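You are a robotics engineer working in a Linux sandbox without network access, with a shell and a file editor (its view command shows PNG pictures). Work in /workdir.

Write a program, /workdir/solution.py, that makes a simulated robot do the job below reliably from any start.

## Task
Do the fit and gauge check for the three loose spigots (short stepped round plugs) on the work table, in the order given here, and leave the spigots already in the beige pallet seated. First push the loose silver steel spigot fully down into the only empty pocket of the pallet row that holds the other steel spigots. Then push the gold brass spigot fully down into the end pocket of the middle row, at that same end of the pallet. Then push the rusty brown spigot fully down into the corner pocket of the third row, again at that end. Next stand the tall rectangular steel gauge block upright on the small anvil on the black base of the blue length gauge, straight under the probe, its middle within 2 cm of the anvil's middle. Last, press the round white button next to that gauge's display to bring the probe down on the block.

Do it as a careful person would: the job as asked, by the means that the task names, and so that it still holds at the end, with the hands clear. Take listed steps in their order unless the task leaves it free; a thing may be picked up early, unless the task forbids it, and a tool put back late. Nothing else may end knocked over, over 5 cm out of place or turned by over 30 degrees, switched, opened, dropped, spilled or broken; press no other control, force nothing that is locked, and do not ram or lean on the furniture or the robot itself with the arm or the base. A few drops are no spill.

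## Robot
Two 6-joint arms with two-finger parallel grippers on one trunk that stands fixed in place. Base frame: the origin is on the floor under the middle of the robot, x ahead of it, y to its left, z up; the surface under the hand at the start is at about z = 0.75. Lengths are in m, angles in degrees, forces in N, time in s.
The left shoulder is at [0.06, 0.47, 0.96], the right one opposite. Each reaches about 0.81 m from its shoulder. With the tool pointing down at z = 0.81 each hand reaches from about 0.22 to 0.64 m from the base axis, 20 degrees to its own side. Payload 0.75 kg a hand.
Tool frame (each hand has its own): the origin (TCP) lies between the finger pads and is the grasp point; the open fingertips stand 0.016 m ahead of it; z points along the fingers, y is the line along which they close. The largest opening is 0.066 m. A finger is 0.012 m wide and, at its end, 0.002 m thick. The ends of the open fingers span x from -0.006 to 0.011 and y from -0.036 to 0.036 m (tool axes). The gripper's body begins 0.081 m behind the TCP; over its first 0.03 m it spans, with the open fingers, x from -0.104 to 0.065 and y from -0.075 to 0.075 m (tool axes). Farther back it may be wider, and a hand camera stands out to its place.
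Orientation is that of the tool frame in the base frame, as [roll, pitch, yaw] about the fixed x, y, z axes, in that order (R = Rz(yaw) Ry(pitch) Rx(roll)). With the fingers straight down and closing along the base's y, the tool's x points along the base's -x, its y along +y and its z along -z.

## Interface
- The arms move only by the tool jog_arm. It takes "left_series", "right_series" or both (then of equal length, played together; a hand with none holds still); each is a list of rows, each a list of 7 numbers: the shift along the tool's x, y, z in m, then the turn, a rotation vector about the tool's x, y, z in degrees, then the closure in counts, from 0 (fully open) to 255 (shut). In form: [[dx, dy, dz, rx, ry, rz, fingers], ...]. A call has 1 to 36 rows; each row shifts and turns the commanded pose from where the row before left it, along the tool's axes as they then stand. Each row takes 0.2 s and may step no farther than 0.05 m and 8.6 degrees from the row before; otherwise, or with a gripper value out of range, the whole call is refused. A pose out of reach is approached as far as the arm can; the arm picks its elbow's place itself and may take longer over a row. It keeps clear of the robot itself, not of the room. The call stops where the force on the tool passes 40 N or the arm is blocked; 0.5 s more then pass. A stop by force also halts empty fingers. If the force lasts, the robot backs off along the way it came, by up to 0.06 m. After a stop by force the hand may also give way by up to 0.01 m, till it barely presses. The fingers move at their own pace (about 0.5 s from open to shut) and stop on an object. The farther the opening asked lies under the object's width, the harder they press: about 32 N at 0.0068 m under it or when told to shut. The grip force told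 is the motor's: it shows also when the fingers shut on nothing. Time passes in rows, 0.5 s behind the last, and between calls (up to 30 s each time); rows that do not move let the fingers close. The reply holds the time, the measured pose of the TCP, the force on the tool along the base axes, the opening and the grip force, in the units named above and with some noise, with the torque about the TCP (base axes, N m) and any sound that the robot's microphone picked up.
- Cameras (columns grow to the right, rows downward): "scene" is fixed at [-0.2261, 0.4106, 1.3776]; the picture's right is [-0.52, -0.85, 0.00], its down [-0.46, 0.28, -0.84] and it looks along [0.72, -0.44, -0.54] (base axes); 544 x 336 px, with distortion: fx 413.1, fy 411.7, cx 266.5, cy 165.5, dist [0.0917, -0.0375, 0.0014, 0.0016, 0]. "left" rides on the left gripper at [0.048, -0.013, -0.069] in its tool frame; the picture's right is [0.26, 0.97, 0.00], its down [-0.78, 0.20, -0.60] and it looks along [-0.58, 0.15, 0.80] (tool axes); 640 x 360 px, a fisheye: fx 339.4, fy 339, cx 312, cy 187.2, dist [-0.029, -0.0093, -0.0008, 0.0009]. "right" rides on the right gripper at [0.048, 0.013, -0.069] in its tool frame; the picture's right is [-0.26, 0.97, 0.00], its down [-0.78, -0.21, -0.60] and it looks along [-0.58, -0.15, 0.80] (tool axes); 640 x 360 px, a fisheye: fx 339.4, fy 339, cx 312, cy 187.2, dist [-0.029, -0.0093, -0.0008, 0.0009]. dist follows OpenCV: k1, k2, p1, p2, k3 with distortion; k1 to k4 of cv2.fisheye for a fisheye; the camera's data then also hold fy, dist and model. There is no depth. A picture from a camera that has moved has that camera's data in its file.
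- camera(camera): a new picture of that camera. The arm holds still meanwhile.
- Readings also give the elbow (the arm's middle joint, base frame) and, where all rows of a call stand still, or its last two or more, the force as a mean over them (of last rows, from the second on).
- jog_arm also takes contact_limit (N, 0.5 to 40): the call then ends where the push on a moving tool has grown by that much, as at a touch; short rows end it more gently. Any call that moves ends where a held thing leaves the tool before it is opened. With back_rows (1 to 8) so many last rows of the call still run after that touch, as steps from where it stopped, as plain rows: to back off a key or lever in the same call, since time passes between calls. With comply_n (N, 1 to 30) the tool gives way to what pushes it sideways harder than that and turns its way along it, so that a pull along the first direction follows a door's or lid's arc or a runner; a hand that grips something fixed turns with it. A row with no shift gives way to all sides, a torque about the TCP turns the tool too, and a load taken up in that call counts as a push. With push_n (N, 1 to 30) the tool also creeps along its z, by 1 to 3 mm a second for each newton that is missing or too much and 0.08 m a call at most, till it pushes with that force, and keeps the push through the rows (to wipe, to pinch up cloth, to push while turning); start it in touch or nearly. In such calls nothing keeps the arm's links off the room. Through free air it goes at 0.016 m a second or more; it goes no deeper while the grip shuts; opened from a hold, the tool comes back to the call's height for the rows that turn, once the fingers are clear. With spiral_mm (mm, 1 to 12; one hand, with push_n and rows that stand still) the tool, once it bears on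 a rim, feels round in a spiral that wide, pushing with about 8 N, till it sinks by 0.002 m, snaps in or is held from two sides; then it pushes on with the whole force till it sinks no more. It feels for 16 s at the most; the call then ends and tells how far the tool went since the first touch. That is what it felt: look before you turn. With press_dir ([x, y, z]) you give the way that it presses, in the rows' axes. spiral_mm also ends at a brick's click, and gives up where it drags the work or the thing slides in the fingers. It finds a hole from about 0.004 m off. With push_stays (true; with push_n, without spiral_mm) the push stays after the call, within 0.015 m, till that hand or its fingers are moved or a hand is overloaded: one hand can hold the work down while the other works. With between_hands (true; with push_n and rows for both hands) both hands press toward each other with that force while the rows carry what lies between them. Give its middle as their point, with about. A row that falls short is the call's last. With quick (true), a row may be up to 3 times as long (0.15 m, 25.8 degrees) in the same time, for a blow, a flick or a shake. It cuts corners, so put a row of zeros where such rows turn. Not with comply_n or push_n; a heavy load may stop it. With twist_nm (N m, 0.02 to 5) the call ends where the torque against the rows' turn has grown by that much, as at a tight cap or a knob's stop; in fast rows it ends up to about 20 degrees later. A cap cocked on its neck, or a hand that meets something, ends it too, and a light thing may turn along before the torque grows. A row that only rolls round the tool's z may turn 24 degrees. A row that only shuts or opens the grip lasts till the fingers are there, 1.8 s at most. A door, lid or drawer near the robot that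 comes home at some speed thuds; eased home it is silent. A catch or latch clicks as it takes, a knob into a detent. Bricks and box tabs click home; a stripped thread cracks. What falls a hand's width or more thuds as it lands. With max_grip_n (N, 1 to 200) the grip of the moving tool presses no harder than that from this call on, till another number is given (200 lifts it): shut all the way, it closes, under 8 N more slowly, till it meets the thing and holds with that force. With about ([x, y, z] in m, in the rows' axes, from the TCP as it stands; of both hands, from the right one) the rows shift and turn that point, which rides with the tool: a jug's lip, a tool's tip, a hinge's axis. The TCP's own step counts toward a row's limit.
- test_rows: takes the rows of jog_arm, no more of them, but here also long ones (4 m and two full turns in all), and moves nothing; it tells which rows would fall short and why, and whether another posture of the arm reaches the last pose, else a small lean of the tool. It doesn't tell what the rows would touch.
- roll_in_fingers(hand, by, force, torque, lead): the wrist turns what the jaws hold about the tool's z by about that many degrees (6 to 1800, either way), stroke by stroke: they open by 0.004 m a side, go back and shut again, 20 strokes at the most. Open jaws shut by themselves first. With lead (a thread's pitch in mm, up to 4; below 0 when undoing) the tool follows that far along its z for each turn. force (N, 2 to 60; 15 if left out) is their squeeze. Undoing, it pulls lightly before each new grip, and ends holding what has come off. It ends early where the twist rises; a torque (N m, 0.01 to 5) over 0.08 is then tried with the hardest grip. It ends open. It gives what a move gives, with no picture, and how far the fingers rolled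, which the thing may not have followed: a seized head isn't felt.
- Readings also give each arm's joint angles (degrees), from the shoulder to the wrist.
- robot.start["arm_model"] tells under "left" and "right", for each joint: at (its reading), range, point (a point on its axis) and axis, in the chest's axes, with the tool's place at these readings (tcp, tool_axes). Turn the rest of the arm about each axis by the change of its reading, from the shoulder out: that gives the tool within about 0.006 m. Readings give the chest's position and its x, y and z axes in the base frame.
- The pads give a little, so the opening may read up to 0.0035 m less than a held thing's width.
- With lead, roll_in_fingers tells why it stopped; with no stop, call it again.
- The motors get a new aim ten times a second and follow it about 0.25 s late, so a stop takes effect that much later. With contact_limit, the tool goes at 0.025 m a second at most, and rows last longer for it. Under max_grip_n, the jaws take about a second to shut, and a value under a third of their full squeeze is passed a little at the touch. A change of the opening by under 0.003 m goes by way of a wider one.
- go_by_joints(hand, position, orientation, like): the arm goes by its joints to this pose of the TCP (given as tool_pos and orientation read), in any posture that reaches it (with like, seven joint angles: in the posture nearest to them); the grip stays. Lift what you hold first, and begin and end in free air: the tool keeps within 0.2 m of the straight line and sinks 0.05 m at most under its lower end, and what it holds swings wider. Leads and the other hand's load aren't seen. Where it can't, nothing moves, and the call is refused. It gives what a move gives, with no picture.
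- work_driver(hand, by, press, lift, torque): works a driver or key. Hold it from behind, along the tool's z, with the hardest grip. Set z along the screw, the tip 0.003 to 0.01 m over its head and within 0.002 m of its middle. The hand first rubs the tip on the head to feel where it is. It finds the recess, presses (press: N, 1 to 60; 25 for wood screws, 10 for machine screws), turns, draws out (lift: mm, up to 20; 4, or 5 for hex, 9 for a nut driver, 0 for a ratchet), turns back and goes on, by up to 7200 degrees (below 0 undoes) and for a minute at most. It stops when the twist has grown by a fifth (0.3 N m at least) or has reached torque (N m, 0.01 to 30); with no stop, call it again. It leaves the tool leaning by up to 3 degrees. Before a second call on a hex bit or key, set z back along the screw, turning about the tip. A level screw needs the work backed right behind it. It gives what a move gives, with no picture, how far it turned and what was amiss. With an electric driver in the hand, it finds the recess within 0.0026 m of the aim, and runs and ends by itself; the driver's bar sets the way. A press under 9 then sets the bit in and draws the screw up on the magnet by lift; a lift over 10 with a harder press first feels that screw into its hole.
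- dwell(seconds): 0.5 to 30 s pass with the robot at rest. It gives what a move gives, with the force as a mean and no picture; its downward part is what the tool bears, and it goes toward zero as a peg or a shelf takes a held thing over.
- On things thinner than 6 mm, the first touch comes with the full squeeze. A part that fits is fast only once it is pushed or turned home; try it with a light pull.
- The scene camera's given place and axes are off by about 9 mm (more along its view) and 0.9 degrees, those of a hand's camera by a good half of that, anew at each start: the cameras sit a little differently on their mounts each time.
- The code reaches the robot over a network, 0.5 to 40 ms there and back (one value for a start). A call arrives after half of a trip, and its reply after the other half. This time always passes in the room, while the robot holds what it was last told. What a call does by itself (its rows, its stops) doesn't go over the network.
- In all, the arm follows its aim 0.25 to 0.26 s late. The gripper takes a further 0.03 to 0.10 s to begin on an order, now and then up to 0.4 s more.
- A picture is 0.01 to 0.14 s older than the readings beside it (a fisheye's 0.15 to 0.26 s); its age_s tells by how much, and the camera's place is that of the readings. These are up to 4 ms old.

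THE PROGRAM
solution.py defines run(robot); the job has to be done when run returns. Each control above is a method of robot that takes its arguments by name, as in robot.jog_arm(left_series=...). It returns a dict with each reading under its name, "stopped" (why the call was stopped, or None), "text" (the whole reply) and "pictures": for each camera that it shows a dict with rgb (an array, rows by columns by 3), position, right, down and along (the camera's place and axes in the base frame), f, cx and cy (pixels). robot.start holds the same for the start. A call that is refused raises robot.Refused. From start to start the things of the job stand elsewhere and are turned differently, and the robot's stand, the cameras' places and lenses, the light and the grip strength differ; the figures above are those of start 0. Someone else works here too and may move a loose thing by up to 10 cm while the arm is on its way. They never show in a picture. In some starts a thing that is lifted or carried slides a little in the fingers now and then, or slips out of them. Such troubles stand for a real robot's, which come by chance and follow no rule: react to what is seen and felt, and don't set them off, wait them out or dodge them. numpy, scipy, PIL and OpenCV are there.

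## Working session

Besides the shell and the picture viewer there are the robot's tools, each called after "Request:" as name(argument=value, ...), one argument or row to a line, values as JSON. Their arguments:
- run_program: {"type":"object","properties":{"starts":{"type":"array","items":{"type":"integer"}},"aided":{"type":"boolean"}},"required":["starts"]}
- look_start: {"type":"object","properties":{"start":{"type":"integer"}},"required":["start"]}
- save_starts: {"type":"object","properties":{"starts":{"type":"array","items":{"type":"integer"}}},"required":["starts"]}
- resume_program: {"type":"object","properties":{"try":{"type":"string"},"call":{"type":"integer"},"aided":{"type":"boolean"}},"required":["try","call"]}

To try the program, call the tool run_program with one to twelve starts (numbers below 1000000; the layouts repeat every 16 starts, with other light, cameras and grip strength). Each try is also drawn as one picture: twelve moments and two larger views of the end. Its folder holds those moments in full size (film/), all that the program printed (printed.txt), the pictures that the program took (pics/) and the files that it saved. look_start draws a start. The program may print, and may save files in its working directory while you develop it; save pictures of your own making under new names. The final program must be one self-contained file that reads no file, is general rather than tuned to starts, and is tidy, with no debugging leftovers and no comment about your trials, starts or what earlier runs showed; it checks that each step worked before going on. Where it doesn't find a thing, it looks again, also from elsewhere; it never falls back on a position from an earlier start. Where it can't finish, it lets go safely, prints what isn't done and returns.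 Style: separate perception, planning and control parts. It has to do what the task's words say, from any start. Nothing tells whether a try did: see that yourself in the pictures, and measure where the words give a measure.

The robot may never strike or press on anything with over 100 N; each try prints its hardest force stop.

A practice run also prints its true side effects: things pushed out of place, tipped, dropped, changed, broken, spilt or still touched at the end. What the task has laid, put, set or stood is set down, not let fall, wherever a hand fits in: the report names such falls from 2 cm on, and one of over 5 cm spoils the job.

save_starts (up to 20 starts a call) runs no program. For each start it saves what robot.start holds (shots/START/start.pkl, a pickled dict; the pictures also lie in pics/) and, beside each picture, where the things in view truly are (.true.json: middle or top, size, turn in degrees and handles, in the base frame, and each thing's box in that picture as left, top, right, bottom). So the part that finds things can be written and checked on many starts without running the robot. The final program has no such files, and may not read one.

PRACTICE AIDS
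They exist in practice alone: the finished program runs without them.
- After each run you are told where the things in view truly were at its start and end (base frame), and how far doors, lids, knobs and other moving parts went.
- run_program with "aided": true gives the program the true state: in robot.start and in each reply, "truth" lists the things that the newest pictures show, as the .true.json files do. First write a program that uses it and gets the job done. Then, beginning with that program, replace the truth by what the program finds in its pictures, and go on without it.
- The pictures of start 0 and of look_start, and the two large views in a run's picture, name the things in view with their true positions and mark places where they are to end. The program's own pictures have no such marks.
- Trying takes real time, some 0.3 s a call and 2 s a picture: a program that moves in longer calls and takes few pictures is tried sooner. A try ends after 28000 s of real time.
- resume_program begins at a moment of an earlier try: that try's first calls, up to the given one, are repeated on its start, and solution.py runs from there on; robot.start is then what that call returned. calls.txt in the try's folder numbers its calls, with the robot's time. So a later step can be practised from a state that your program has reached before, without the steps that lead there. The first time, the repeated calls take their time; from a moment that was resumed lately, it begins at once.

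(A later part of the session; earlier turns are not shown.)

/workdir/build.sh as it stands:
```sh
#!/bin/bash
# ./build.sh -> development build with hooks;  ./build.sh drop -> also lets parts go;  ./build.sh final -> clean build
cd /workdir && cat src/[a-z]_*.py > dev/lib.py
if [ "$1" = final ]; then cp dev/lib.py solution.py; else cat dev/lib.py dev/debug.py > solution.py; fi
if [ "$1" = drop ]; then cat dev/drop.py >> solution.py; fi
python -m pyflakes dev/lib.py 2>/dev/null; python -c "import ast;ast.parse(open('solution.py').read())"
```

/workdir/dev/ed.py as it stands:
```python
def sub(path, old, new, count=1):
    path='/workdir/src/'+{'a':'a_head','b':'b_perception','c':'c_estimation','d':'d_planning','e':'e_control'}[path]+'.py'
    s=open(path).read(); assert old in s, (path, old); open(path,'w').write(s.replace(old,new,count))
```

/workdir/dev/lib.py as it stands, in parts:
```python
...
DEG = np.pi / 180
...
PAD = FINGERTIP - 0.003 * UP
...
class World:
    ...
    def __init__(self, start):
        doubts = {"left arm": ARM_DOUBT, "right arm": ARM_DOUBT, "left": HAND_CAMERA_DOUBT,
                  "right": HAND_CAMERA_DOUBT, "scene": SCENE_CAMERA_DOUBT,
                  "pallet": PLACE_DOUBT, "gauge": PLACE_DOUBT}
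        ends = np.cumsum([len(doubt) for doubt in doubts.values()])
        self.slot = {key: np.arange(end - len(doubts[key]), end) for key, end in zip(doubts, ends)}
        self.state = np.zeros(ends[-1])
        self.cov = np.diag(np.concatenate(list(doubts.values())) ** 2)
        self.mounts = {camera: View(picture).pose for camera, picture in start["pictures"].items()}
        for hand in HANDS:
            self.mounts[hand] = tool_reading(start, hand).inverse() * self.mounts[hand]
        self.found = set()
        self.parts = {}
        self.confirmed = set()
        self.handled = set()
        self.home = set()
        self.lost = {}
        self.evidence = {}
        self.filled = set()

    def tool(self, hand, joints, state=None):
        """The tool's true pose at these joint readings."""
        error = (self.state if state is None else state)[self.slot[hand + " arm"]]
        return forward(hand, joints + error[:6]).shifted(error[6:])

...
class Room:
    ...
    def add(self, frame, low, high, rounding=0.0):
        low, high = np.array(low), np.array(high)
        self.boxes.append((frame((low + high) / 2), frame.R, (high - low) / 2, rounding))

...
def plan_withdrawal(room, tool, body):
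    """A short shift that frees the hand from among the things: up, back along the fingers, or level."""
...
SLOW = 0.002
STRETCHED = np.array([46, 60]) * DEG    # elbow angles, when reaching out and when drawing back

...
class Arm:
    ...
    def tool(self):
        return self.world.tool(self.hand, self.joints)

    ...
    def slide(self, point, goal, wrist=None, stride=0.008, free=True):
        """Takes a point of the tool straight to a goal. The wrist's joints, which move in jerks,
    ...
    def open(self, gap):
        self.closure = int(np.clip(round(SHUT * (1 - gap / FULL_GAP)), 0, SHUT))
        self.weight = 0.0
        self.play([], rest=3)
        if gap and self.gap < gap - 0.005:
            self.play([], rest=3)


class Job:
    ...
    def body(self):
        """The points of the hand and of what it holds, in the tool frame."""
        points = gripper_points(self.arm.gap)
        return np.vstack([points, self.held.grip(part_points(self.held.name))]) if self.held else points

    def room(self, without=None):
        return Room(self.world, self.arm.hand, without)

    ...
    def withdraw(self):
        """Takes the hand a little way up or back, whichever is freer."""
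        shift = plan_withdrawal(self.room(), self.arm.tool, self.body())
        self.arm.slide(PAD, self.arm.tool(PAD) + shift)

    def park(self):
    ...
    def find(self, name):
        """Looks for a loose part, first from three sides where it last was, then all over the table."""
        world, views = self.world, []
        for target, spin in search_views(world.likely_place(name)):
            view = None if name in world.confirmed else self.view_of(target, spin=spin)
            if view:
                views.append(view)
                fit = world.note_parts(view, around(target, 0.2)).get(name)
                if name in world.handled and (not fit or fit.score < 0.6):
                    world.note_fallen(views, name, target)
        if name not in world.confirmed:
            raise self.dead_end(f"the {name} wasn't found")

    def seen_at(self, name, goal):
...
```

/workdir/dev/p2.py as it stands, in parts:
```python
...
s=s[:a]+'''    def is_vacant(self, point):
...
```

```bash
cd /workdir/dev && python - <<'E'
from ed import sub
import re
sub('e','STRETCHED = np.array([46, 60]) * DEG','STRETCHED = np.array([47, 68]) * DEG')
sub('e','''        """Takes the hand a little way up or back, whichever is freer."""
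        shift = plan_withdrawal(self.room(), self.arm.tool, self.body())
        self.arm.slide(PAD, self.arm.tool(PAD) + shift)
''','''        """Takes the hand a little way up or back, whichever is freer. After a stop it tries once more."""
        goal = self.arm.tool(PAD) + plan_withdrawal(self.room(), self.arm.tool, self.body())
        try:
            self.arm.slide(PAD, goal)
        except Setback:
            self.arm.slide(PAD, goal)
''')
sub('e','''        if name not in world.confirmed:
            raise''','''        if name not in world.confirmed:
            world.disturbed.add(name)
            raise''')
for f in ('c_estimation','e_control'):
    p=f'../src/{f}.py'; s=open(p).read(); open(p,'w').write(s.replace('.handled','.disturbed'))
E
cd .. && ./build.sh; cat dev/t4.py
```

```text
from dv import *
def mkworld(s):
    st=start(s); T=truth(s); w=World(st)
    for k in('pallet','gauge'): w.state[w.slot[k]]=*T[k].p[:2],T[k].yaw; w.found.add(k)
    for n in SPIGOTS+(BLOCK,): w.parts[n]=T[n]
    for c in range(1,5): w.filled.add((0,c))
    return w,T
def desc(hand,tool,w,name):
    z=tool.R[:,2]; j=backward(hand,tool)/DEG; return 'tilt %2.0f j %s cl %.0f'%(np.arccos(-z[2])/DEG,np.round(j).astype(int).tolist(),Room(w,hand,name).clearance(tool,gripper_points(open_gap(name)))*1e3)
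def gd(g,w,n): return '%s %.1f %s | %s'%(g.hand[0],g.cost,desc(g.hand,g.pick,w,n),desc(g.hand,g.place,w,n))
if __name__=='__main__':
  for s in range(16):
    w,T=mkworld(s); busy=None
    for i,n in enumerate(SPIGOTS+(BLOCK,)):
        goal=pocket_goal(i,0) if i<3 else anvil_goal()
        t=time.time(); g=plan_grasp(w,n,w.parts[n],goal,busy); lim=5 if n==BLOCK else 3
        if g is None or g.cost>lim or n==BLOCK: print(s,n[:5],g and gd(g,w,n),'%.1fs'%(time.time()-t))
        if g is None or g.cost>lim:
            p=w.parts[n].p
            spots=[q for q in (np.array([x,y,TABLE_Z]) for x in np.arange(.3,.53,.055) for y in p[1]+np.arange(-.18,.19,.06)) if w.is_open(q) and (np.abs(w.place('pallet').local(q)[:2])>PALLET_HALF+.04).any() and all(apart(q,o.p)>.06 for k,o in w.parts.items() if k!=n)]
            t=time.time(); g=plan_relay(w,n,goal,spots,busy,g.cost-.7 if g else 99); print('   relay',len(spots),g and gd(g,w,n),'%.1fs'%(time.time()-t))
            if g:
                w.parts[n]=g.place*g.pick.inverse()*g.part; print('   at',w.parts[n].p.round(3),'from',p.round(3)); g=plan_grasp(w,n,w.parts[n],goal,g.hand); print('   then',g and gd(g,w,n))
        if g: busy=g.hand
        del w.parts[n]
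        if i<3: w.filled.add((i,0))
```

```bash
cd /workdir && ls && wc -l src/* solution.py && cat build.sh && cat src/a_head.py
```

```text
build.sh
dev
pics
runs
shots
solution.py
src
src_v1
src_v2
src_v3
start0
tools_show.py
v
   244 src/a_head.py
   519 src/b_perception.py
   230 src/c_estimation.py
   423 src/d_planning.py
   621 src/e_control.py
  2128 solution.py
  4165 total
#!/bin/bash
# ./build.sh -> development build with hooks;  ./build.sh drop -> also lets parts go;  ./build.sh final -> clean build
cd /workdir && cat src/[a-z]_*.py > dev/lib.py
if [ "$1" = final ]; then cp dev/lib.py solution.py; else cat dev/lib.py dev/debug.py > solution.py; fi
if [ "$1" = drop ]; then cat dev/drop.py >> solution.py; fi
python -m pyflakes dev/lib.py 2>/dev/null; python -c "import ast;ast.parse(open('solution.py').read())"
"""Fit and gauge check: seat three spigots in the pallet, then measure the gauge block.

The file has five parts:
  geometry    poses and the dimensions of the things
  perception  finds outlines of known shapes in camera pictures
  estimation  keeps the places of the things and the arms' calibration up to date
  planning    kinematics, clearances, and the choice of grasps, viewpoints and paths
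  control     moves the arms and runs the steps of the job, checking each one
Lengths are in metres and angles in radians, unless they are multiplied by DEG.
"""
import contextlib
import functools
import itertools
from collections import namedtuple

import cv2
import numpy as np
from scipy.spatial.transform import Rotation

# ======================================================================================
# Geometry
# ======================================================================================

DEG = np.pi / 180
UP = np.array([0.0, 0.0, 1.0])
HANDS = ("left", "right")
TABLE_Z = 0.75

# Every thing's own frame has its origin at its foot. The pallet's and the gauge's x axes
# point from their front to their back; the gauge's origin lies under the anvil.
PALLET_HALF = np.array([0.145, 0.195])
PALLET_TOP = 0.030
POCKET_ROWS = (-0.100, -0.032, 0.062)
POCKET_COLUMNS = (-0.144, -0.072, 0.0, 0.072, 0.144)
POCKET_HALF = 0.023
POCKET_DEPTH = 0.0125
POCKET_FLOOR = PALLET_TOP - POCKET_DEPTH

SPIGOTS = ("steel spigot", "brass spigot", "rusty spigot")
SPIGOT_HEIGHT = 0.030
BOSS_RADIUS = 0.0148
TOP_RADIUS = 0.0144
FLANGE_RADIUS = 0.0197
FLANGE_HEIGHT = 0.0068
LYING_LEAN = 102 * DEG

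BLOCK = "gauge block"
BLOCK_SIZE = np.array([0.035, 0.030, 0.050])
LABEL_HALF = (0.0122, 0.004)

ANVIL_TOP = 0.035
PANEL_TOP = 0.022
DISPLAY_CENTRE = (-0.094, 0.022)
DISPLAY_HALF = (0.0145, 0.0322)
BUTTON = np.array([-0.094, -0.035, 0.031])
BUTTON_RADIUS = 0.011

FINGERTIP = np.array([0.0025, 0.0, 0.016])
PAD = FINGERTIP - 0.003 * UP
FULL_GAP = 0.066

SHOULDERS = {"left": np.array([0.06, 0.47, 0.96]), "right": np.array([0.06, -0.47, 0.96])}
UPPER_ARM = np.array([0.06, 0.0, 0.3])
FOREARM = 0.3
WRIST_TO_TOOL = 0.2


def turn_z(angle):
    c, s = np.cos(angle), np.sin(angle)
    return np.array([[c, -s, 0.0], [s, c, 0.0], [0.0, 0.0, 1.0]])


def turn_y(angle):
    c, s = np.cos(angle), np.sin(angle)
    return np.array([[c, 0.0, s], [0.0, 1.0, 0.0], [-s, 0.0, c]])


def turn_by(vector):
    return cv2.Rodrigues(np.asarray(vector, float))[0]


def turn_vector(matrix):
    return Rotation.from_matrix(matrix).as_rotvec()


def wrapped(angle):
    return (angle + np.pi) % (2 * np.pi) - np.pi


def unit(vectors):
    return vectors / (np.linalg.norm(vectors, axis=-1, keepdims=True) + 1e-12)


class Pose:
    """A rigid placement: a * b chains two of them and pose(points) maps points."""

    def __init__(self, p=(0.0, 0.0, 0.0), R=None):
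        self.p = np.array(p, float)
        self.R = np.eye(3) if R is None else R

    @staticmethod
    def standing(x, y, yaw, z=TABLE_Z):
        return Pose((x, y, z), turn_z(yaw))

    def __mul__(self, other):
        return Pose(self(other.p), self.R @ other.R)

    def __call__(self, points):
        return np.asarray(points, float) @ self.R.T + self.p

    def local(self, points):
        return (np.asarray(points, float) - self.p) @ self.R

    def inverse(self):
        return Pose(-self.p @ self.R, self.R.T)

    def shifted(self, shift):
        return Pose(self.p + shift, self.R)

    def stepped(self, step):
        """The pose after a shift and a turn (six numbers) along its own axes."""
        return Pose(self(step[:3]), self.R @ turn_by(step[3:]))

    def step_to(self, other):
        return np.r_[self.local(other.p), turn_vector(self.R.T @ other.R)]

    @property
    def yaw(self):
        return np.arctan2(self.R[1, 0], self.R[0, 0])

    @property
    def lean(self):
        return np.arccos(np.clip(self.R[2, 2], -1, 1))

    @property
    def lies(self):
        return self.lean > 55 * DEG

    @property
    def upside_down(self):
        return self.lean > 150 * DEG


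def spread(xy, z, lean, yaw):
    """Covariance of a pose step from its standard deviations."""
    return np.diag(np.square([xy, xy, z, lean, lean, yaw]))


def apart(a, b):
    """Level distance between two points."""
    return float(np.hypot(a[0] - b[0], a[1] - b[1]))


def aligning(a, b):
    """The least turn that takes one unit vector onto another."""
    return turn_by(unit(np.cross(a, b)) * np.arccos(np.clip(np.dot(a, b), -1, 1)))


def placed(turn, point, goal):
    """The pose with these axes that has one of its points at the goal."""
    return Pose(goal - turn @ point, turn)


def box_points(low, high, step=0.015):
    axes = [np.linspace(a, b, max(2, round((b - a) / step) + 1)) for a, b in zip(low, high)]
    points = np.array(list(itertools.product(*axes)))
    return points[(np.isclose(points, low) | np.isclose(points, high)).any(1)]


def part_points(name):
    if name == BLOCK:
        return box_points(BLOCK_SIZE * (-0.5, -0.5, 0), BLOCK_SIZE * (0.5, 0.5, 1), 0.01)
    return np.array([turn_z(angle) @ point for angle in np.arange(16) * np.pi / 8
                     for point in ((FLANGE_RADIUS, 0, 0), (TOP_RADIUS, 0, SPIGOT_HEIGHT))])


def part_height(name):
    return BLOCK_SIZE[2] if name == BLOCK else SPIGOT_HEIGHT


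def middle_of(name, pose):
    return pose(part_height(name) / 2 * UP)


def grip_height(name):
    return 0.03 if name == BLOCK else 0.016


def resting(name, turn, spot):
    """The pose of a part with these axes that rests on a spot with its middle over it."""
    pose = placed(turn, part_height(name) / 2 * UP, spot)
    return pose.shifted((spot[2] - pose(part_points(name))[:, 2].min()) * UP)


def turned_like(name, pose, other):
    """The same placing of a part, turned about its own axis to be most like another."""
    twist = (pose.inverse() * other).yaw
    return pose * Pose(R=turn_z(np.pi * round(twist / np.pi) if name == BLOCK else twist))


def clamped(name, grip):
    """A part's pose in the tool frame once the jaws have centred it and squared it up."""
    k = np.abs(grip.R[1]).argmax()
    side = grip.R[:, k] if name == BLOCK else unit(np.eye(3)[1] - grip.R[1, 2] * grip.R[:, 2])
    turn = aligning(side, np.sign(side[1]) * np.eye(3)[1]) @ grip.R
    return Pose(grip(grip_height(name) * UP) * (1, 0, 1) - grip_height(name) * turn[:, 2], turn)


def forward(hand, joints):
    """The tool's pose at joint angles: waist, shoulder, elbow, forearm roll, wrist pitch and roll."""
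    turn = turn_z(joints[0]) @ turn_y(joints[1] + joints[2])
    wrist = elbow_at(hand, joints) + FOREARM * turn[:, 2]
    turn = turn @ turn_z(joints[3]) @ turn_y(joints[4]) @ turn_z(joints[5])
    return Pose(wrist + WRIST_TO_TOOL * turn[:, 2], turn)


def elbow_at(hand, joints):
    return SHOULDERS[hand] + turn_z(joints[0]) @ turn_y(joints[1]) @ UPPER_ARM


def backward(hand, tool):
    """The joint angles for a tool pose, elbow up and wrist bent down; stretched out if too far."""
    wrist = tool(-WRIST_TO_TOOL * UP) - SHOULDERS[hand]
    upper, crank = np.linalg.norm(UPPER_ARM), np.arctan2(UPPER_ARM[0], UPPER_ARM[2])
    bend = np.arccos(np.clip((wrist @ wrist - upper ** 2 - FOREARM ** 2) / (2 * upper * FOREARM), -1, 1))
    waist = np.arctan2(wrist[1], wrist[0])
    rise = (np.arctan2(np.hypot(wrist[0], wrist[1]), wrist[2])
            - np.arctan2(FOREARM * np.sin(bend), upper + FOREARM * np.cos(bend)))
    m = (turn_z(waist) @ turn_y(rise + bend)).T @ tool.R
    return np.array([waist, rise - crank, bend + crank, np.arctan2(m[1, 2], m[0, 2]),
                     np.arccos(np.clip(m[2, 2], -1, 1)), np.arctan2(m[2, 1], -m[2, 0])])


def point_slopes(hand, joints, point):
    """How a point of the tool moves with each joint: three rows, six columns."""
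    here = forward(hand, joints)(point)
    return np.array([forward(hand, joints + d)(point) - here for d in 1e-6 * np.eye(6)]).T / 1e-6


def tool_reading(reply, hand):
    turn = Rotation.from_euler("xyz", reply[hand + "_orientation"], degrees=True)
    return Pose(reply[hand + "_tool_pos"], turn.as_matrix())
```

```bash
cd /workdir && cat src/e_control.py
```

```text
# ======================================================================================
# Control
# ======================================================================================

STIFFNESS = np.array([150.0, 150.0, 150.0, 40.0, 40.0, 40.0])
LINK_WEIGHTS = np.array([5.1, 7.4, 7.4])
WRIST = np.arange(6) >= 3
SHUT = 255
SLOW = 0.002
STRETCHED = np.array([47, 68]) * DEG    # elbow angles, when reaching out and when drawing back

Held = namedtuple("Held", "name grip grasp setbacks")


class Setback(Exception):
    """A step didn't go as planned, and may be tried again."""


class Impasse(Exception):
    """The job can't be finished."""


class Arm:
    """Moves one arm. Its joints are soft and stick, so each command leads its target by the
    joints' sag and by their friction in the direction of travel. The rest is learned as a trim."""

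    def __init__(self, robot, world, hand):
        self.robot, self.world, self.hand = robot, world, hand
        self.closure, self.weight, self.sounds = 0, 0.0, ""
        self.heading, self.trim, self.stretched = np.zeros(6), np.zeros((2, 6)), STRETCHED
        self.note(robot.start)
        self.command, self.command_known = forward(hand, self.joints), False

    @property
    def tool(self):
        return self.world.tool(self.hand, self.joints)

    def note(self, reply):
        self.reply = reply
        self.joints = backward(self.hand, tool_reading(reply, self.hand))
        self.gap = reply[self.hand + "_finger_gap"]
        self.sounds += str(reply.get("heard", ""))

    def call(self, control, **arguments):
        try:
            self.note(control(**arguments))
            trouble = self.reply["stopped"] or next((key for key in self.reply if "out of reach" in key), None)
        except self.robot.Refused as refusal:
            trouble = f"refused: {refusal}"
        if trouble:
            if "force" in trouble:
                self.stretched = np.minimum(self.stretched + 8 * DEG, STRETCHED + 16 * DEG)
            self.command, self.command_known = forward(self.hand, self.joints), False
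            raise Setback(f"the {self.hand} arm stopped ({trouble})")

    def lead(self, joints):
        """How far the command has to lie beyond these joint angles."""
        tool, elbow = forward(self.hand, joints), elbow_at(self.hand, joints)
        masses = np.array([elbow, (elbow + tool(-WRIST_TO_TOOL * UP)) / 2, tool(-0.115 * UP)])
        torque = LINK_WEIGHTS @ (masses - SHOULDERS[self.hand]) @ turn_z(joints[0])[:, 0]
        sag = np.array([0, -0.31 - 0.14 * torque, -0.4, 0, 0, 0]) * DEG
        friction = np.array([0.2, 0.62 + 0.08 * torque, 0.4, 0.28, 0.3, 0.3]) * DEG
        load = self.weight * point_slopes(self.hand, joints, PAD)[2] / STIFFNESS
        trim = (self.trim[0] * (1 - self.heading) + self.trim[1] * (1 + self.heading)) / 2
        return sag + self.heading * friction + load + trim

    def take_command(self):
        """Sets the commanded pose anew, where the arm stands, so that it is known exactly."""
        self.heading = np.zeros(6)
        self.command = forward(self.hand, self.joints + self.lead(self.joints))
        angles = Rotation.from_matrix(self.command.R).as_euler("xyz", degrees=True)
        self.call(self.robot.go_by_joints, hand=self.hand, position=self.command.p.tolist(),
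                  orientation=angles.tolist(), like=list(self.reply[self.hand + "_joint angles"]))
        self.command_known = True

    def play(self, commands, rest=2):
        """Sends a series of commanded poses, and lets the arm come to rest."""
        rows = []
        for command in commands:
            for pose in straight(self.command, command, 0.04, 8 * DEG):
                step = self.command.step_to(pose)
                rows.append([*step[:3].tolist(), *(step[3:] / DEG).tolist(), self.closure])
                self.command = pose
        rows += [[0, 0, 0, 0, 0, 0, self.closure]] * rest
        for first in range(0, len(rows), 36):
            self.call(self.robot.jog_arm, **{self.hand + "_series": rows[first:first + 36]})

    def staggered(self, targets):
        """With the arm stretched, the friction of shoulder and elbow turning against each other
        reads as a large force. There they take turns, the one that raises the tool first."""
        for last, target in zip([self.joints] + targets, targets):
            shoulder, elbow = (target - last)[1:3]
            if shoulder * elbow < 0 and min(last[2], target[2]) < self.stretched[int(elbow > 0)]:
                steps = np.linspace(last, target, int(min(abs(shoulder), abs(elbow)) / (0.5 * DEG)) + 2)
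                for a, b in zip(steps, steps[1:]):
                    yield np.r_[(a[0] + b[0]) / 2, np.minimum(a, b)[1:3], (a[3:] + b[3:]) / 2]
                    yield b
            else:
                yield target

    def drive(self, targets, free=True):
        """Moves through a series of joint readings. Only moves through free air adjust the trim."""
        commands, last = [backward(self.hand, self.command)], self.joints
        for target in self.staggered(targets):
            heading = np.sign(target - last) * (np.abs(target - last) > 0.02 * DEG)
            turns_about, self.heading = (heading != self.heading)[:3].any(), heading
            if turns_about and len(commands) > 1:
                commands.append(commands[-1])
            for joints in [last] * int(turns_about) + [target]:
                commands.append(np.where(WRIST & (heading == 0), commands[-1], joints + self.lead(joints)))
            last = target
        self.play([forward(self.hand, command) for command in commands[1:]])
        if free and self.command_known:
            shortfall = np.clip(last - self.joints, -DEG, DEG)
            self.trim += 0.4 * np.array([self.heading < 0, self.heading > 0]) * shortfall
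            self.trim = np.clip(self.trim, -1.5 * DEG, 1.5 * DEG)

    def follow(self, legs):
        """Takes the tool through its true poses."""
        if not self.command_known:
            self.take_command()
        self.drive([self.world.readings_for(self.hand, tool) for leg in legs for tool in leg])

    def slide(self, point, goal, wrist=None, stride=0.008, free=True):
        """Takes a point of the tool straight to a goal. The wrist's joints, which move in jerks,
        stay as they are unless new readings are given for them."""
        start, joints, targets = self.tool(point), self.joints.copy(), []
        wrist = joints[3:].copy() if wrist is None else wrist
        count = int(max(np.linalg.norm(goal - start) / stride, np.abs(wrist - joints[3:]).max() / (3 * DEG))) + 1
        for t in np.linspace(0, 1, count + 1)[1:]:
            joints[3:] = self.joints[3:] + t * (wrist - self.joints[3:])
            joints = self.world.readings_with_point_at(self.hand, joints, point, start + t * (goal - start))
            targets.append(joints)
        self.drive(targets, free)

    def settle(self, point, goal, tolerance=0.0015):
        for _ in range(3):
            if np.linalg.norm((self.tool(point) - goal) * (1, 1, 0.7)) > tolerance:
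                self.slide(point, goal)

    def set_wrist(self, tool, point, goal):
        """Gives the wrist the angles that it has in a tool pose, with a point of the tool at a goal."""
        wrist = self.world.readings_for(self.hand, tool)[3:]
        for _ in range(2):
            if np.abs(wrist - self.joints[3:]).max() > DEG:
                self.slide(point, goal, wrist)

    def bear_down(self, force):
        """Lets the shoulder press the tool down with about this force. In free air the tool sinks
        by about a millimetre for each newton."""
        self.heading[1], self.weight = 1, 0.0
        start = backward(self.hand, self.command)
        end = start.copy()
        lever = -point_slopes(self.hand, self.joints, PAD)[2, 1]
        end[1] = self.joints[1] + self.lead(self.joints)[1] + force * lever / STIFFNESS[1]
        self.play([forward(self.hand, joints) for joints in np.linspace(start, end, 4)[1:]])

    def relax(self):
        """Stops pressing on whatever the tool touches."""
        self.drive([self.joints], free=False)

    def open(self, gap):
        self.closure = int(np.clip(round(SHUT * (1 - gap / FULL_GAP)), 0, SHUT))
        self.weight = 0.0
        self.play([], rest=3)
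        if gap and self.gap < gap - 0.005:
            self.play([], rest=3)


class Job:
    """The steps of the fit and gauge check. One arm works at a time while the other is parked."""

    def __init__(self, robot):
        self.robot, self.world = robot, World(robot.start)
        self.arms = {hand: Arm(robot, self.world, hand) for hand in HANDS}
        self.arm, self.held, self.calibrated = self.arms[HANDS[0]], None, set()
        self.pockets, self.dead_ends = {}, 0

    # ---- Moving about

    def body(self):
        """The points of the hand and of what it holds, in the tool frame."""
        points = gripper_points(self.arm.gap)
        return np.vstack([points, self.held.grip(part_points(self.held.name))]) if self.held else points

    def room(self, without=None):
        return Room(self.world, self.arm.hand, without)

    def travel(self, tool):
        legs = plan_route(self.room(), self.arm.tool, tool, self.body())
        if legs is None:
            raise Setback(f"there is no free way for the {self.arm.hand} arm")
        self.arm.follow(legs)

    def withdraw(self):
        """Takes the hand a little way up or back, whichever is freer. After a stop it tries once more."""
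        goal = self.arm.tool(PAD) + plan_withdrawal(self.room(), self.arm.tool, self.body())
        try:
            self.arm.slide(PAD, goal)
        except Setback:
            self.arm.slide(PAD, goal)

    def park(self):
        if np.linalg.norm(self.arm.tool.p - parked(self.arm.hand).p) > 0.03:
            self.travel(parked(self.arm.hand))

    def use(self, hand):
        """Makes this the working arm, and calibrates it if it hasn't worked yet."""
        if self.arm is not self.arms[hand]:
            self.park()
            self.arm = self.arms[hand]
        if hand not in self.calibrated:
            self.calibrate()
        return self.arm

    # ---- Looking

    def picture(self, camera):
        return self.robot.camera(camera=camera)["pictures"][camera]

    def look(self, picture=None):
        """Takes a picture with the working hand and brings the world and the grip up to date."""
        arm = self.arm
        shot = self.world.shot(arm.hand, picture or self.picture(arm.hand), arm.joints)
        shot.view.hide_fingers(arm.tool, arm.gap)
        if self.held:
            name = self.held.name
            fit = fit_held(shot.view, name, arm.tool, self.held.grip)
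            if fit.score > 0.35:
                self.held = self.held._replace(grip=arm.tool.inverse() * fit.pose)
            shot.view.hide((arm.tool * self.held.grip)(part_points(name)), 5)
        self.world.discover(shot)
        if "pallet" in self.world.track(shot) and not self.pockets:
            self.world.note_pockets(shot.view)
        return shot.view

    def look_at_scene(self):
        shot = self.world.shot("scene", self.picture("scene"))
        self.world.track(shot)
        self.world.discover(shot)
        return shot.view

    def go_view(self, target, distance, spin=0.0):
        """Brings the working hand's camera to where it sees a point. Tells whether it could."""
        tool = plan_viewpoint(self.room(), self.world.mounts[self.arm.hand], target, distance, spin, self.body())
        if tool:
            self.travel(tool)
        return tool is not None

    def view_of(self, target, distance=0.22, spin=0.0):
        """A view of a point from whichever hand can get one, or None."""
        for hand in sorted(HANDS, key=lambda hand: hand != self.arm.hand):
            room, camera = Room(self.world, hand), self.world.mounts[hand]
            if plan_viewpoint(room, camera, target, distance, spin, gripper_points(FULL_GAP)):
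                self.use(hand).open(FULL_GAP)
                if self.go_view(target, distance, spin):
                    return self.look()
        return None

    def calibrate(self):
        """Looks at the pallet with the hand turned several ways. That shows the errors of the
        arm and of its camera, and then where the fingers lie before that camera."""
        arm, pictures = self.arm, []
        arm.open(FULL_GAP)
        for target, distance, spin in calibration_views(self.world, arm.hand):
            if self.go_view(target, distance, spin):
                pictures.append(self.picture(arm.hand))
                self.look(pictures[-1])
        if pictures:
            blend = dict(pictures[-1], rgb=np.mean([picture["rgb"] for picture in pictures], 0))
            shot = self.world.shot(arm.hand, blend, arm.joints)
            fit = locate_fingers(shot.view, arm.tool, arm.gap)
            if fit:
                self.world.learn(shot, "fingers", fit)
        self.calibrated.add(arm.hand)

    def find_fixtures(self):
        """Finds the pallet and the gauge with the scene camera, or else with the hands' cameras."""
        world = self.world
        world.discover(world.shot("scene", self.robot.start["pictures"]["scene"]))
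        for self.arm in self.arms.values():
            self.park()
        self.look_at_scene()
        for self.arm in self.arms.values():
            for tool in overview_poses(self.arm.hand):
                if len(world.found) < len(FIXTURES):
                    self.travel(tool)
                    self.look()
            self.park()
        for thing in set(FIXTURES) - world.found:
            raise Setback(f"the {thing} wasn't found")

    def choose_pockets(self):
        """Finds the steel spigots' row and its empty pocket, and from that all three pockets."""
        world = self.world
        for spin in np.array([0, 50, -50]) * DEG:
            doubtful = world.steel_row()[1]
            if world.fullness(doubtful) < 0.1:
                self.view_of(world.pocket(*doubtful).p, 0.2, spin)
        (row, column), *others = world.steel_row()
        if world.fullness(others[-1]) <= 0:
            raise Setback("the row of steel spigots wasn't found")
        end = 0 if POCKET_COLUMNS[column] < 0 else len(POCKET_COLUMNS) - 1
        world.filled = set(others)
        self.pockets = dict(zip(SPIGOTS, [(row, column), (1, end), (2 - row, end)]))

    def survey(self):
        """Finds everything that the job needs."""
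        self.find_fixtures()
        self.use(nearer_hand(self.world.place("pallet").p))
        self.choose_pockets()
        self.world.note_parts(self.look_at_scene(), PARTS_AREA)
        for name in SPIGOTS + (BLOCK,):
            self.find(name)

    def find(self, name):
        """Looks for a loose part, first from three sides where it last was, then all over the table."""
        world, views = self.world, []
        for target, spin in search_views(world.likely_place(name)):
            view = None if name in world.confirmed else self.view_of(target, spin=spin)
            if view:
                views.append(view)
                fit = world.note_parts(view, around(target, 0.2)).get(name)
                if name in world.disturbed and (not fit or fit.score < 0.6):
                    world.note_fallen(views, name, target)
        if name not in world.confirmed:
            world.disturbed.add(name)
            raise self.dead_end(f"the {name} wasn't found")

    def seen_at(self, name, goal):
        """Whether a part is seen to stand at its goal, from where the hand is or from two other sides."""
        for spin in (None, 0.0, 50 * DEG):
            view = self.look() if spin is None else self.view_of(self.world.at(goal)(0.02 * UP), 0.2, spin)
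            if view and self.world.confirm(view, name, goal):
                return True
        return False

    # ---- Picking and placing

    def choose_grasp(self, name, goal):
        """A grasp that takes a part to its goal; else one that puts it, or a part in its way, in a
        better place on the table."""
        world, pose = self.world, self.world.parts[name]
        grasp = None if pose.lies else plan_grasp(world, name, pose, goal, self.arm.hand)
        if grasp is None or grasp.cost > (5 if name == BLOCK else 3):
            view = self.view_of(relay_middle(world, pose, goal), 0.3)
            spots = [spot for spot in relay_spots(world, name)
                     if apart(spot, middle_of(name, pose)) < 0.001 or view and is_bare(view, spot)]
            if pose.lies:
                grasp = plan_righting(world, name, spots, self.arm.hand)
            else:
                most = grasp.cost - 0.7 if grasp else np.inf
                grasp = plan_relay(world, name, goal, spots, self.arm.hand, most) or grasp
            grasp = grasp or plan_clearing(world, name, spots, self.arm.hand)
        if grasp is None:
            world.forget(name)
            raise self.dead_end(f"no hand can bring the {name} to its place")
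        return grasp

    def inspect(self, view, grasp):
        """The exact pose of a part that is about to be taken, if it still rests as planned."""
        world, name, planned = self.world, grasp.name, grasp.part
        pose = turned_like(name, world.parts.get(name, planned), planned)
        fit = refit(view, name, pose)
        if fit.score < 0.4 or fit.seen < 0.4:
            world.forget(name)
            world.note_parts(view, around(pose.p, 0.15))
            raise Setback(f"the {name} isn't where it was")
        if pose.lean > DEG:
            world.parts[name] = fit.pose
        else:
            world.parts[name] = Pose.standing(*fit.pose.p[:2], fit.pose.yaw, pose.p[2])
        if apart(fit.pose.p, planned.p) > 0.012 or np.linalg.norm(planned.step_to(fit.pose)[3:]) > 10 * DEG:
            raise Setback(f"the {name} has moved")
        return Pose(fit.pose.p, world.parts[name].R)

    def pick(self, grasp):
        """Goes down on a part in stages, with a look at each, grips it and lifts it."""
        arm, name = self.use(grasp.hand), grasp.name
        arm.open(open_gap(name))
        self.travel(hover(name, grasp.pick))
        view = self.look()
        self.world.note_parts(view, around(grasp.part.p, 0.15))
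        for height in (over_top(name), 0.0, 0.0):
            pose = self.inspect(view or self.look(), grasp)
            tool, view = pose * grasp.part.inverse() * grasp.pick, None
            if height:
                if self.room(name).clearance(tool, self.body()) < 0.001:
                    raise Setback(f"something stands too close to the {name}")
                arm.set_wrist(tool, PAD, tool(PAD) + height * UP)
            arm.settle(PAD, tool(PAD) + height * UP)
        self.world.disturbed.add(name)
        arm.open(0)
        self.held = Held(name, clamped(name, arm.tool.inverse() * pose), grasp, 0)
        self.world.forget(name)
        self.check_grip()
        arm.weight = weight_of(name)
        arm.slide(PAD, arm.tool(PAD) + LIFT * UP)

    def check_grip(self):
        """If the fingers' opening doesn't fit the held part, the part counts as lost under them."""
        name = self.held.name
        if not 0.024 < self.arm.gap < 0.041:
            self.world.lose(name, (self.arm.tool * self.held.grip).p)
            self.held = None
            self.arm.open(open_gap(name))
            raise Setback(f"the {name} isn't in the fingers")

    def held_foot(self):
        """Checks the grip and looks at it. Returns the held part's foot in the tool frame, taken
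        as much lower as a slant brings its edge."""
        self.check_grip()
        self.look()
        name, grip, grasp, _ = self.held
        tool = self.arm.tool
        now, home = ((part_points(name) @ pose.R[2]).min() for pose in (tool * grip, grasp.goal.pose))
        return grip.p + (now - home) * tool.R[2]

    def placing(self):
        """The tool's pose in which the held part rests at its goal."""
        _, grip, grasp, _ = self.held
        return plan_placing(self.room(), grasp.place, grip, self.world.at(grasp.goal), gripper_points(self.arm.gap))

    def carry(self):
        """Looks at the grip and at the things around, and takes the held part over its goal."""
        self.check_grip()
        self.world.note_parts(self.look(), around(self.arm.tool.p, 0.2), self.held.name)
        name, grip, grasp, _ = self.held
        end = self.placing().shifted(grasp.goal.lift * UP)
        legs = plan_carry(self.room(), self.arm.tool, end, self.body(), grip, 0.001)
        if legs is None:
            raise Setback(f"there is no free way for the {name}")
        self.arm.follow(legs)

    def lower(self, tolerance):
        """Straightens the held part, lines it up on the way down and pushes it home. The joints keep
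        their direction all the way, which makes them exact. Tells whether the part is home."""
        arm, goal = self.arm, self.held.grasp.goal

        def over(height):
            return self.world.at(goal).p + height * UP

        def slant():
            return (self.world.at(goal).inverse() * arm.tool * self.held.grip).lean

        foot = self.held_foot()
        if slant() > 2.5 * DEG or apart(arm.tool(foot), over(0)) > 0.003:
            arm.set_wrist(self.placing(), foot, over(goal.lift))
            arm.settle(foot, over(goal.lift), 0.003)
        arm.slide(foot, over(goal.depth + 0.007), stride=SLOW)
        foot = self.held_foot()
        arm.slide(foot, over(goal.depth + 0.003), stride=SLOW)
        if apart(arm.tool(foot), over(0)) > tolerance:
            return False
        arm.slide(foot, over(0.0), stride=SLOW, free=False)
        if goal.depth and arm.tool(foot)[2] > over(goal.depth - 0.004)[2]:
            return False
        for _ in range(3):
            arm.bear_down(8.0 if goal.depth else 3.0)
            if arm.tool(foot)[2] < over(0.002)[2]:
                break
        foot = self.held_foot()
        return arm.tool(foot)[2] < over(0.004)[2] and slant() < (7 if goal.depth else 20) * DEG

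    def raise_held(self):
        """Lifts the held part to the height at which it is carried in, if it is lower."""
        arm, goal = self.arm, self.held.grasp.goal
        rise = self.world.at(goal).p[2] + goal.lift - (arm.tool * self.held.grip).p[2]
        arm.weight = weight_of(self.held.name)
        if rise > 0.002:
            arm.slide(PAD, arm.tool(PAD) + rise * UP)

    def place(self):
        """Brings the held part home and lets go of it."""
        self.carry()
        for tolerance in (0.0015, 0.0015, 0.002, 0.002, 0.003):
            if self.lower(tolerance if self.held.grasp.goal.depth else tolerance + 0.003):
                self.release()
                return
            self.raise_held()
        raise Setback(f"the {self.held.name} doesn't go home")

    def release(self):
        """Lets go of the held part where it rests, and withdraws."""
        arm, name = self.arm, self.held.name
        pose = arm.tool * self.held.grip
        arm.relax()
        arm.open(open_gap(name))
        self.held = None
        self.world.parts[name] = pose if pose.lies else Pose(pose.p, turn_z(pose.yaw))
        self.withdraw()

    def bring(self, name, goal):
        """Brings a part to its goal, by way of the table if need be, and sees that it is there."""
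        for _ in range(5):
            if not self.held:
                self.find(name)
                self.pick(self.choose_grasp(name, goal))
            grasp = self.held.grasp
            self.place()
            if not self.seen_at(grasp.name, grasp.goal):
                self.world.forget(grasp.name)
                raise Setback(f"the {grasp.name} isn't where it was put")
            if grasp.goal is goal:
                self.world.home.add(name)
                return
        raise Setback(f"the {name} is still not at its place")

    # ---- Setbacks

    def dead_end(self, message):
        """The exception for a search that has failed: it is worth two more tries at most."""
        self.dead_ends += 1
        return Setback(message) if self.dead_ends < 3 else Impasse(message)

    def turn_back(self):
        """Makes the place from which the held part was taken its goal."""
        grasp = self.held.grasp
        goal = table_goal(self.world, grasp.part if grasp.part.lies else Pose(grasp.part.p), False)
        self.held = self.held._replace(grasp=grasp._replace(place=grasp.pick, goal=goal))

    def recover(self):
        """Gets the hand into free air. A part that keeps giving trouble is put back, to be taken anew."""
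        if self.held:
            with contextlib.suppress(Setback):
                self.check_grip()
        if self.held:
            self.held = self.held._replace(setbacks=self.held.setbacks + 1)
            self.raise_held()
            if self.held.setbacks > 1:
                self.turn_back()
        elif self.room().clearance(self.arm.tool, self.body()) < 0.03:
            self.withdraw()

    def persist(self, step, tries):
        """Runs a step until it works."""
        for _ in range(tries):
            try:
                step()
                return
            except Setback as setback:
                print(f"Setback: {setback}.")
                with contextlib.suppress(Setback):
                    self.recover()
        raise Impasse("there were too many setbacks")

    def let_go(self):
        """Sets a held part down where it was taken or, failing that, right under the hand."""
        if self.held:
            with contextlib.suppress(Setback):
                self.turn_back()
                self.place()
        if self.held:
            with contextlib.suppress(Setback):
                for _ in range(20):
                    self.arm.bear_down(4.0)
            self.release()

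    # ---- The job

    def press_button(self):
        """Presses the gauge's button with shut fingers, harder until it clicks. Tells whether it did."""
        plan = plan_press(self.world, self.arm.hand)
        if plan is None:
            raise Setback("no hand can reach the button")
        arm, tool = self.use(plan[0]), plan[1]
        arm.open(0)
        self.travel(tool.shifted(0.05 * UP))
        for height in (0.016, 0.008):
            self.look()
            button = self.world.place("gauge")(BUTTON)
            arm.set_wrist(tool, FINGERTIP, button + height * UP)
            arm.settle(FINGERTIP, button + height * UP, 0.002)
        arm.sounds = ""
        try:
            arm.slide(FINGERTIP, button - 0.003 * UP, stride=SLOW, free=False)
            for force in (3.0, 6.0, 9.0, 12.0):
                if "click" not in arm.sounds:
                    arm.bear_down(force)
        except Setback as setback:
            print(setback)
        arm.slide(FINGERTIP, button + 0.05 * UP)
        return "click" in arm.sounds

    def read_display(self):
        """Whether the display shows a length; None if it can't be read."""
        for spin in np.array([0, 50, -50]) * DEG:
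            view = self.view_of(self.world.place("gauge")((*DISPLAY_CENTRE, PANEL_TOP)), 0.19, spin)
            reading = view and shows_length(view, self.world.place("gauge"))
            if reading is not None:
                return reading
        return None

    def measure(self):
        """Brings the probe down on the block."""
        clicked, reading = self.press_button(), self.read_display()
        if not (reading or (clicked and reading is None)):
            raise Setback("the gauge shows no length")

    def seat(self, name):
        self.bring(name, pocket_goal(*self.pockets[name]))

    def run(self):
        steps = [("find the things", self.survey, 3),
                 *((f"seat the {name}", functools.partial(self.seat, name), 12) for name in SPIGOTS),
                 ("stand the gauge block on the anvil", functools.partial(self.bring, BLOCK, anvil_goal()), 12),
                 ("press the gauge's button", self.measure, 3)]
        try:
            while steps:
                self.persist(*steps[0][1:])
                steps.pop(0)
            print("The job is done.")
        except Impasse as impasse:
            print(f"Giving up: {impasse}. Not done: {', '.join(step[0] for step in steps)}.")
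        for step in (self.let_go, self.park):
            with contextlib.suppress(Impasse):
                self.persist(step, 3)


def run(robot):
    Job(robot).run()
```

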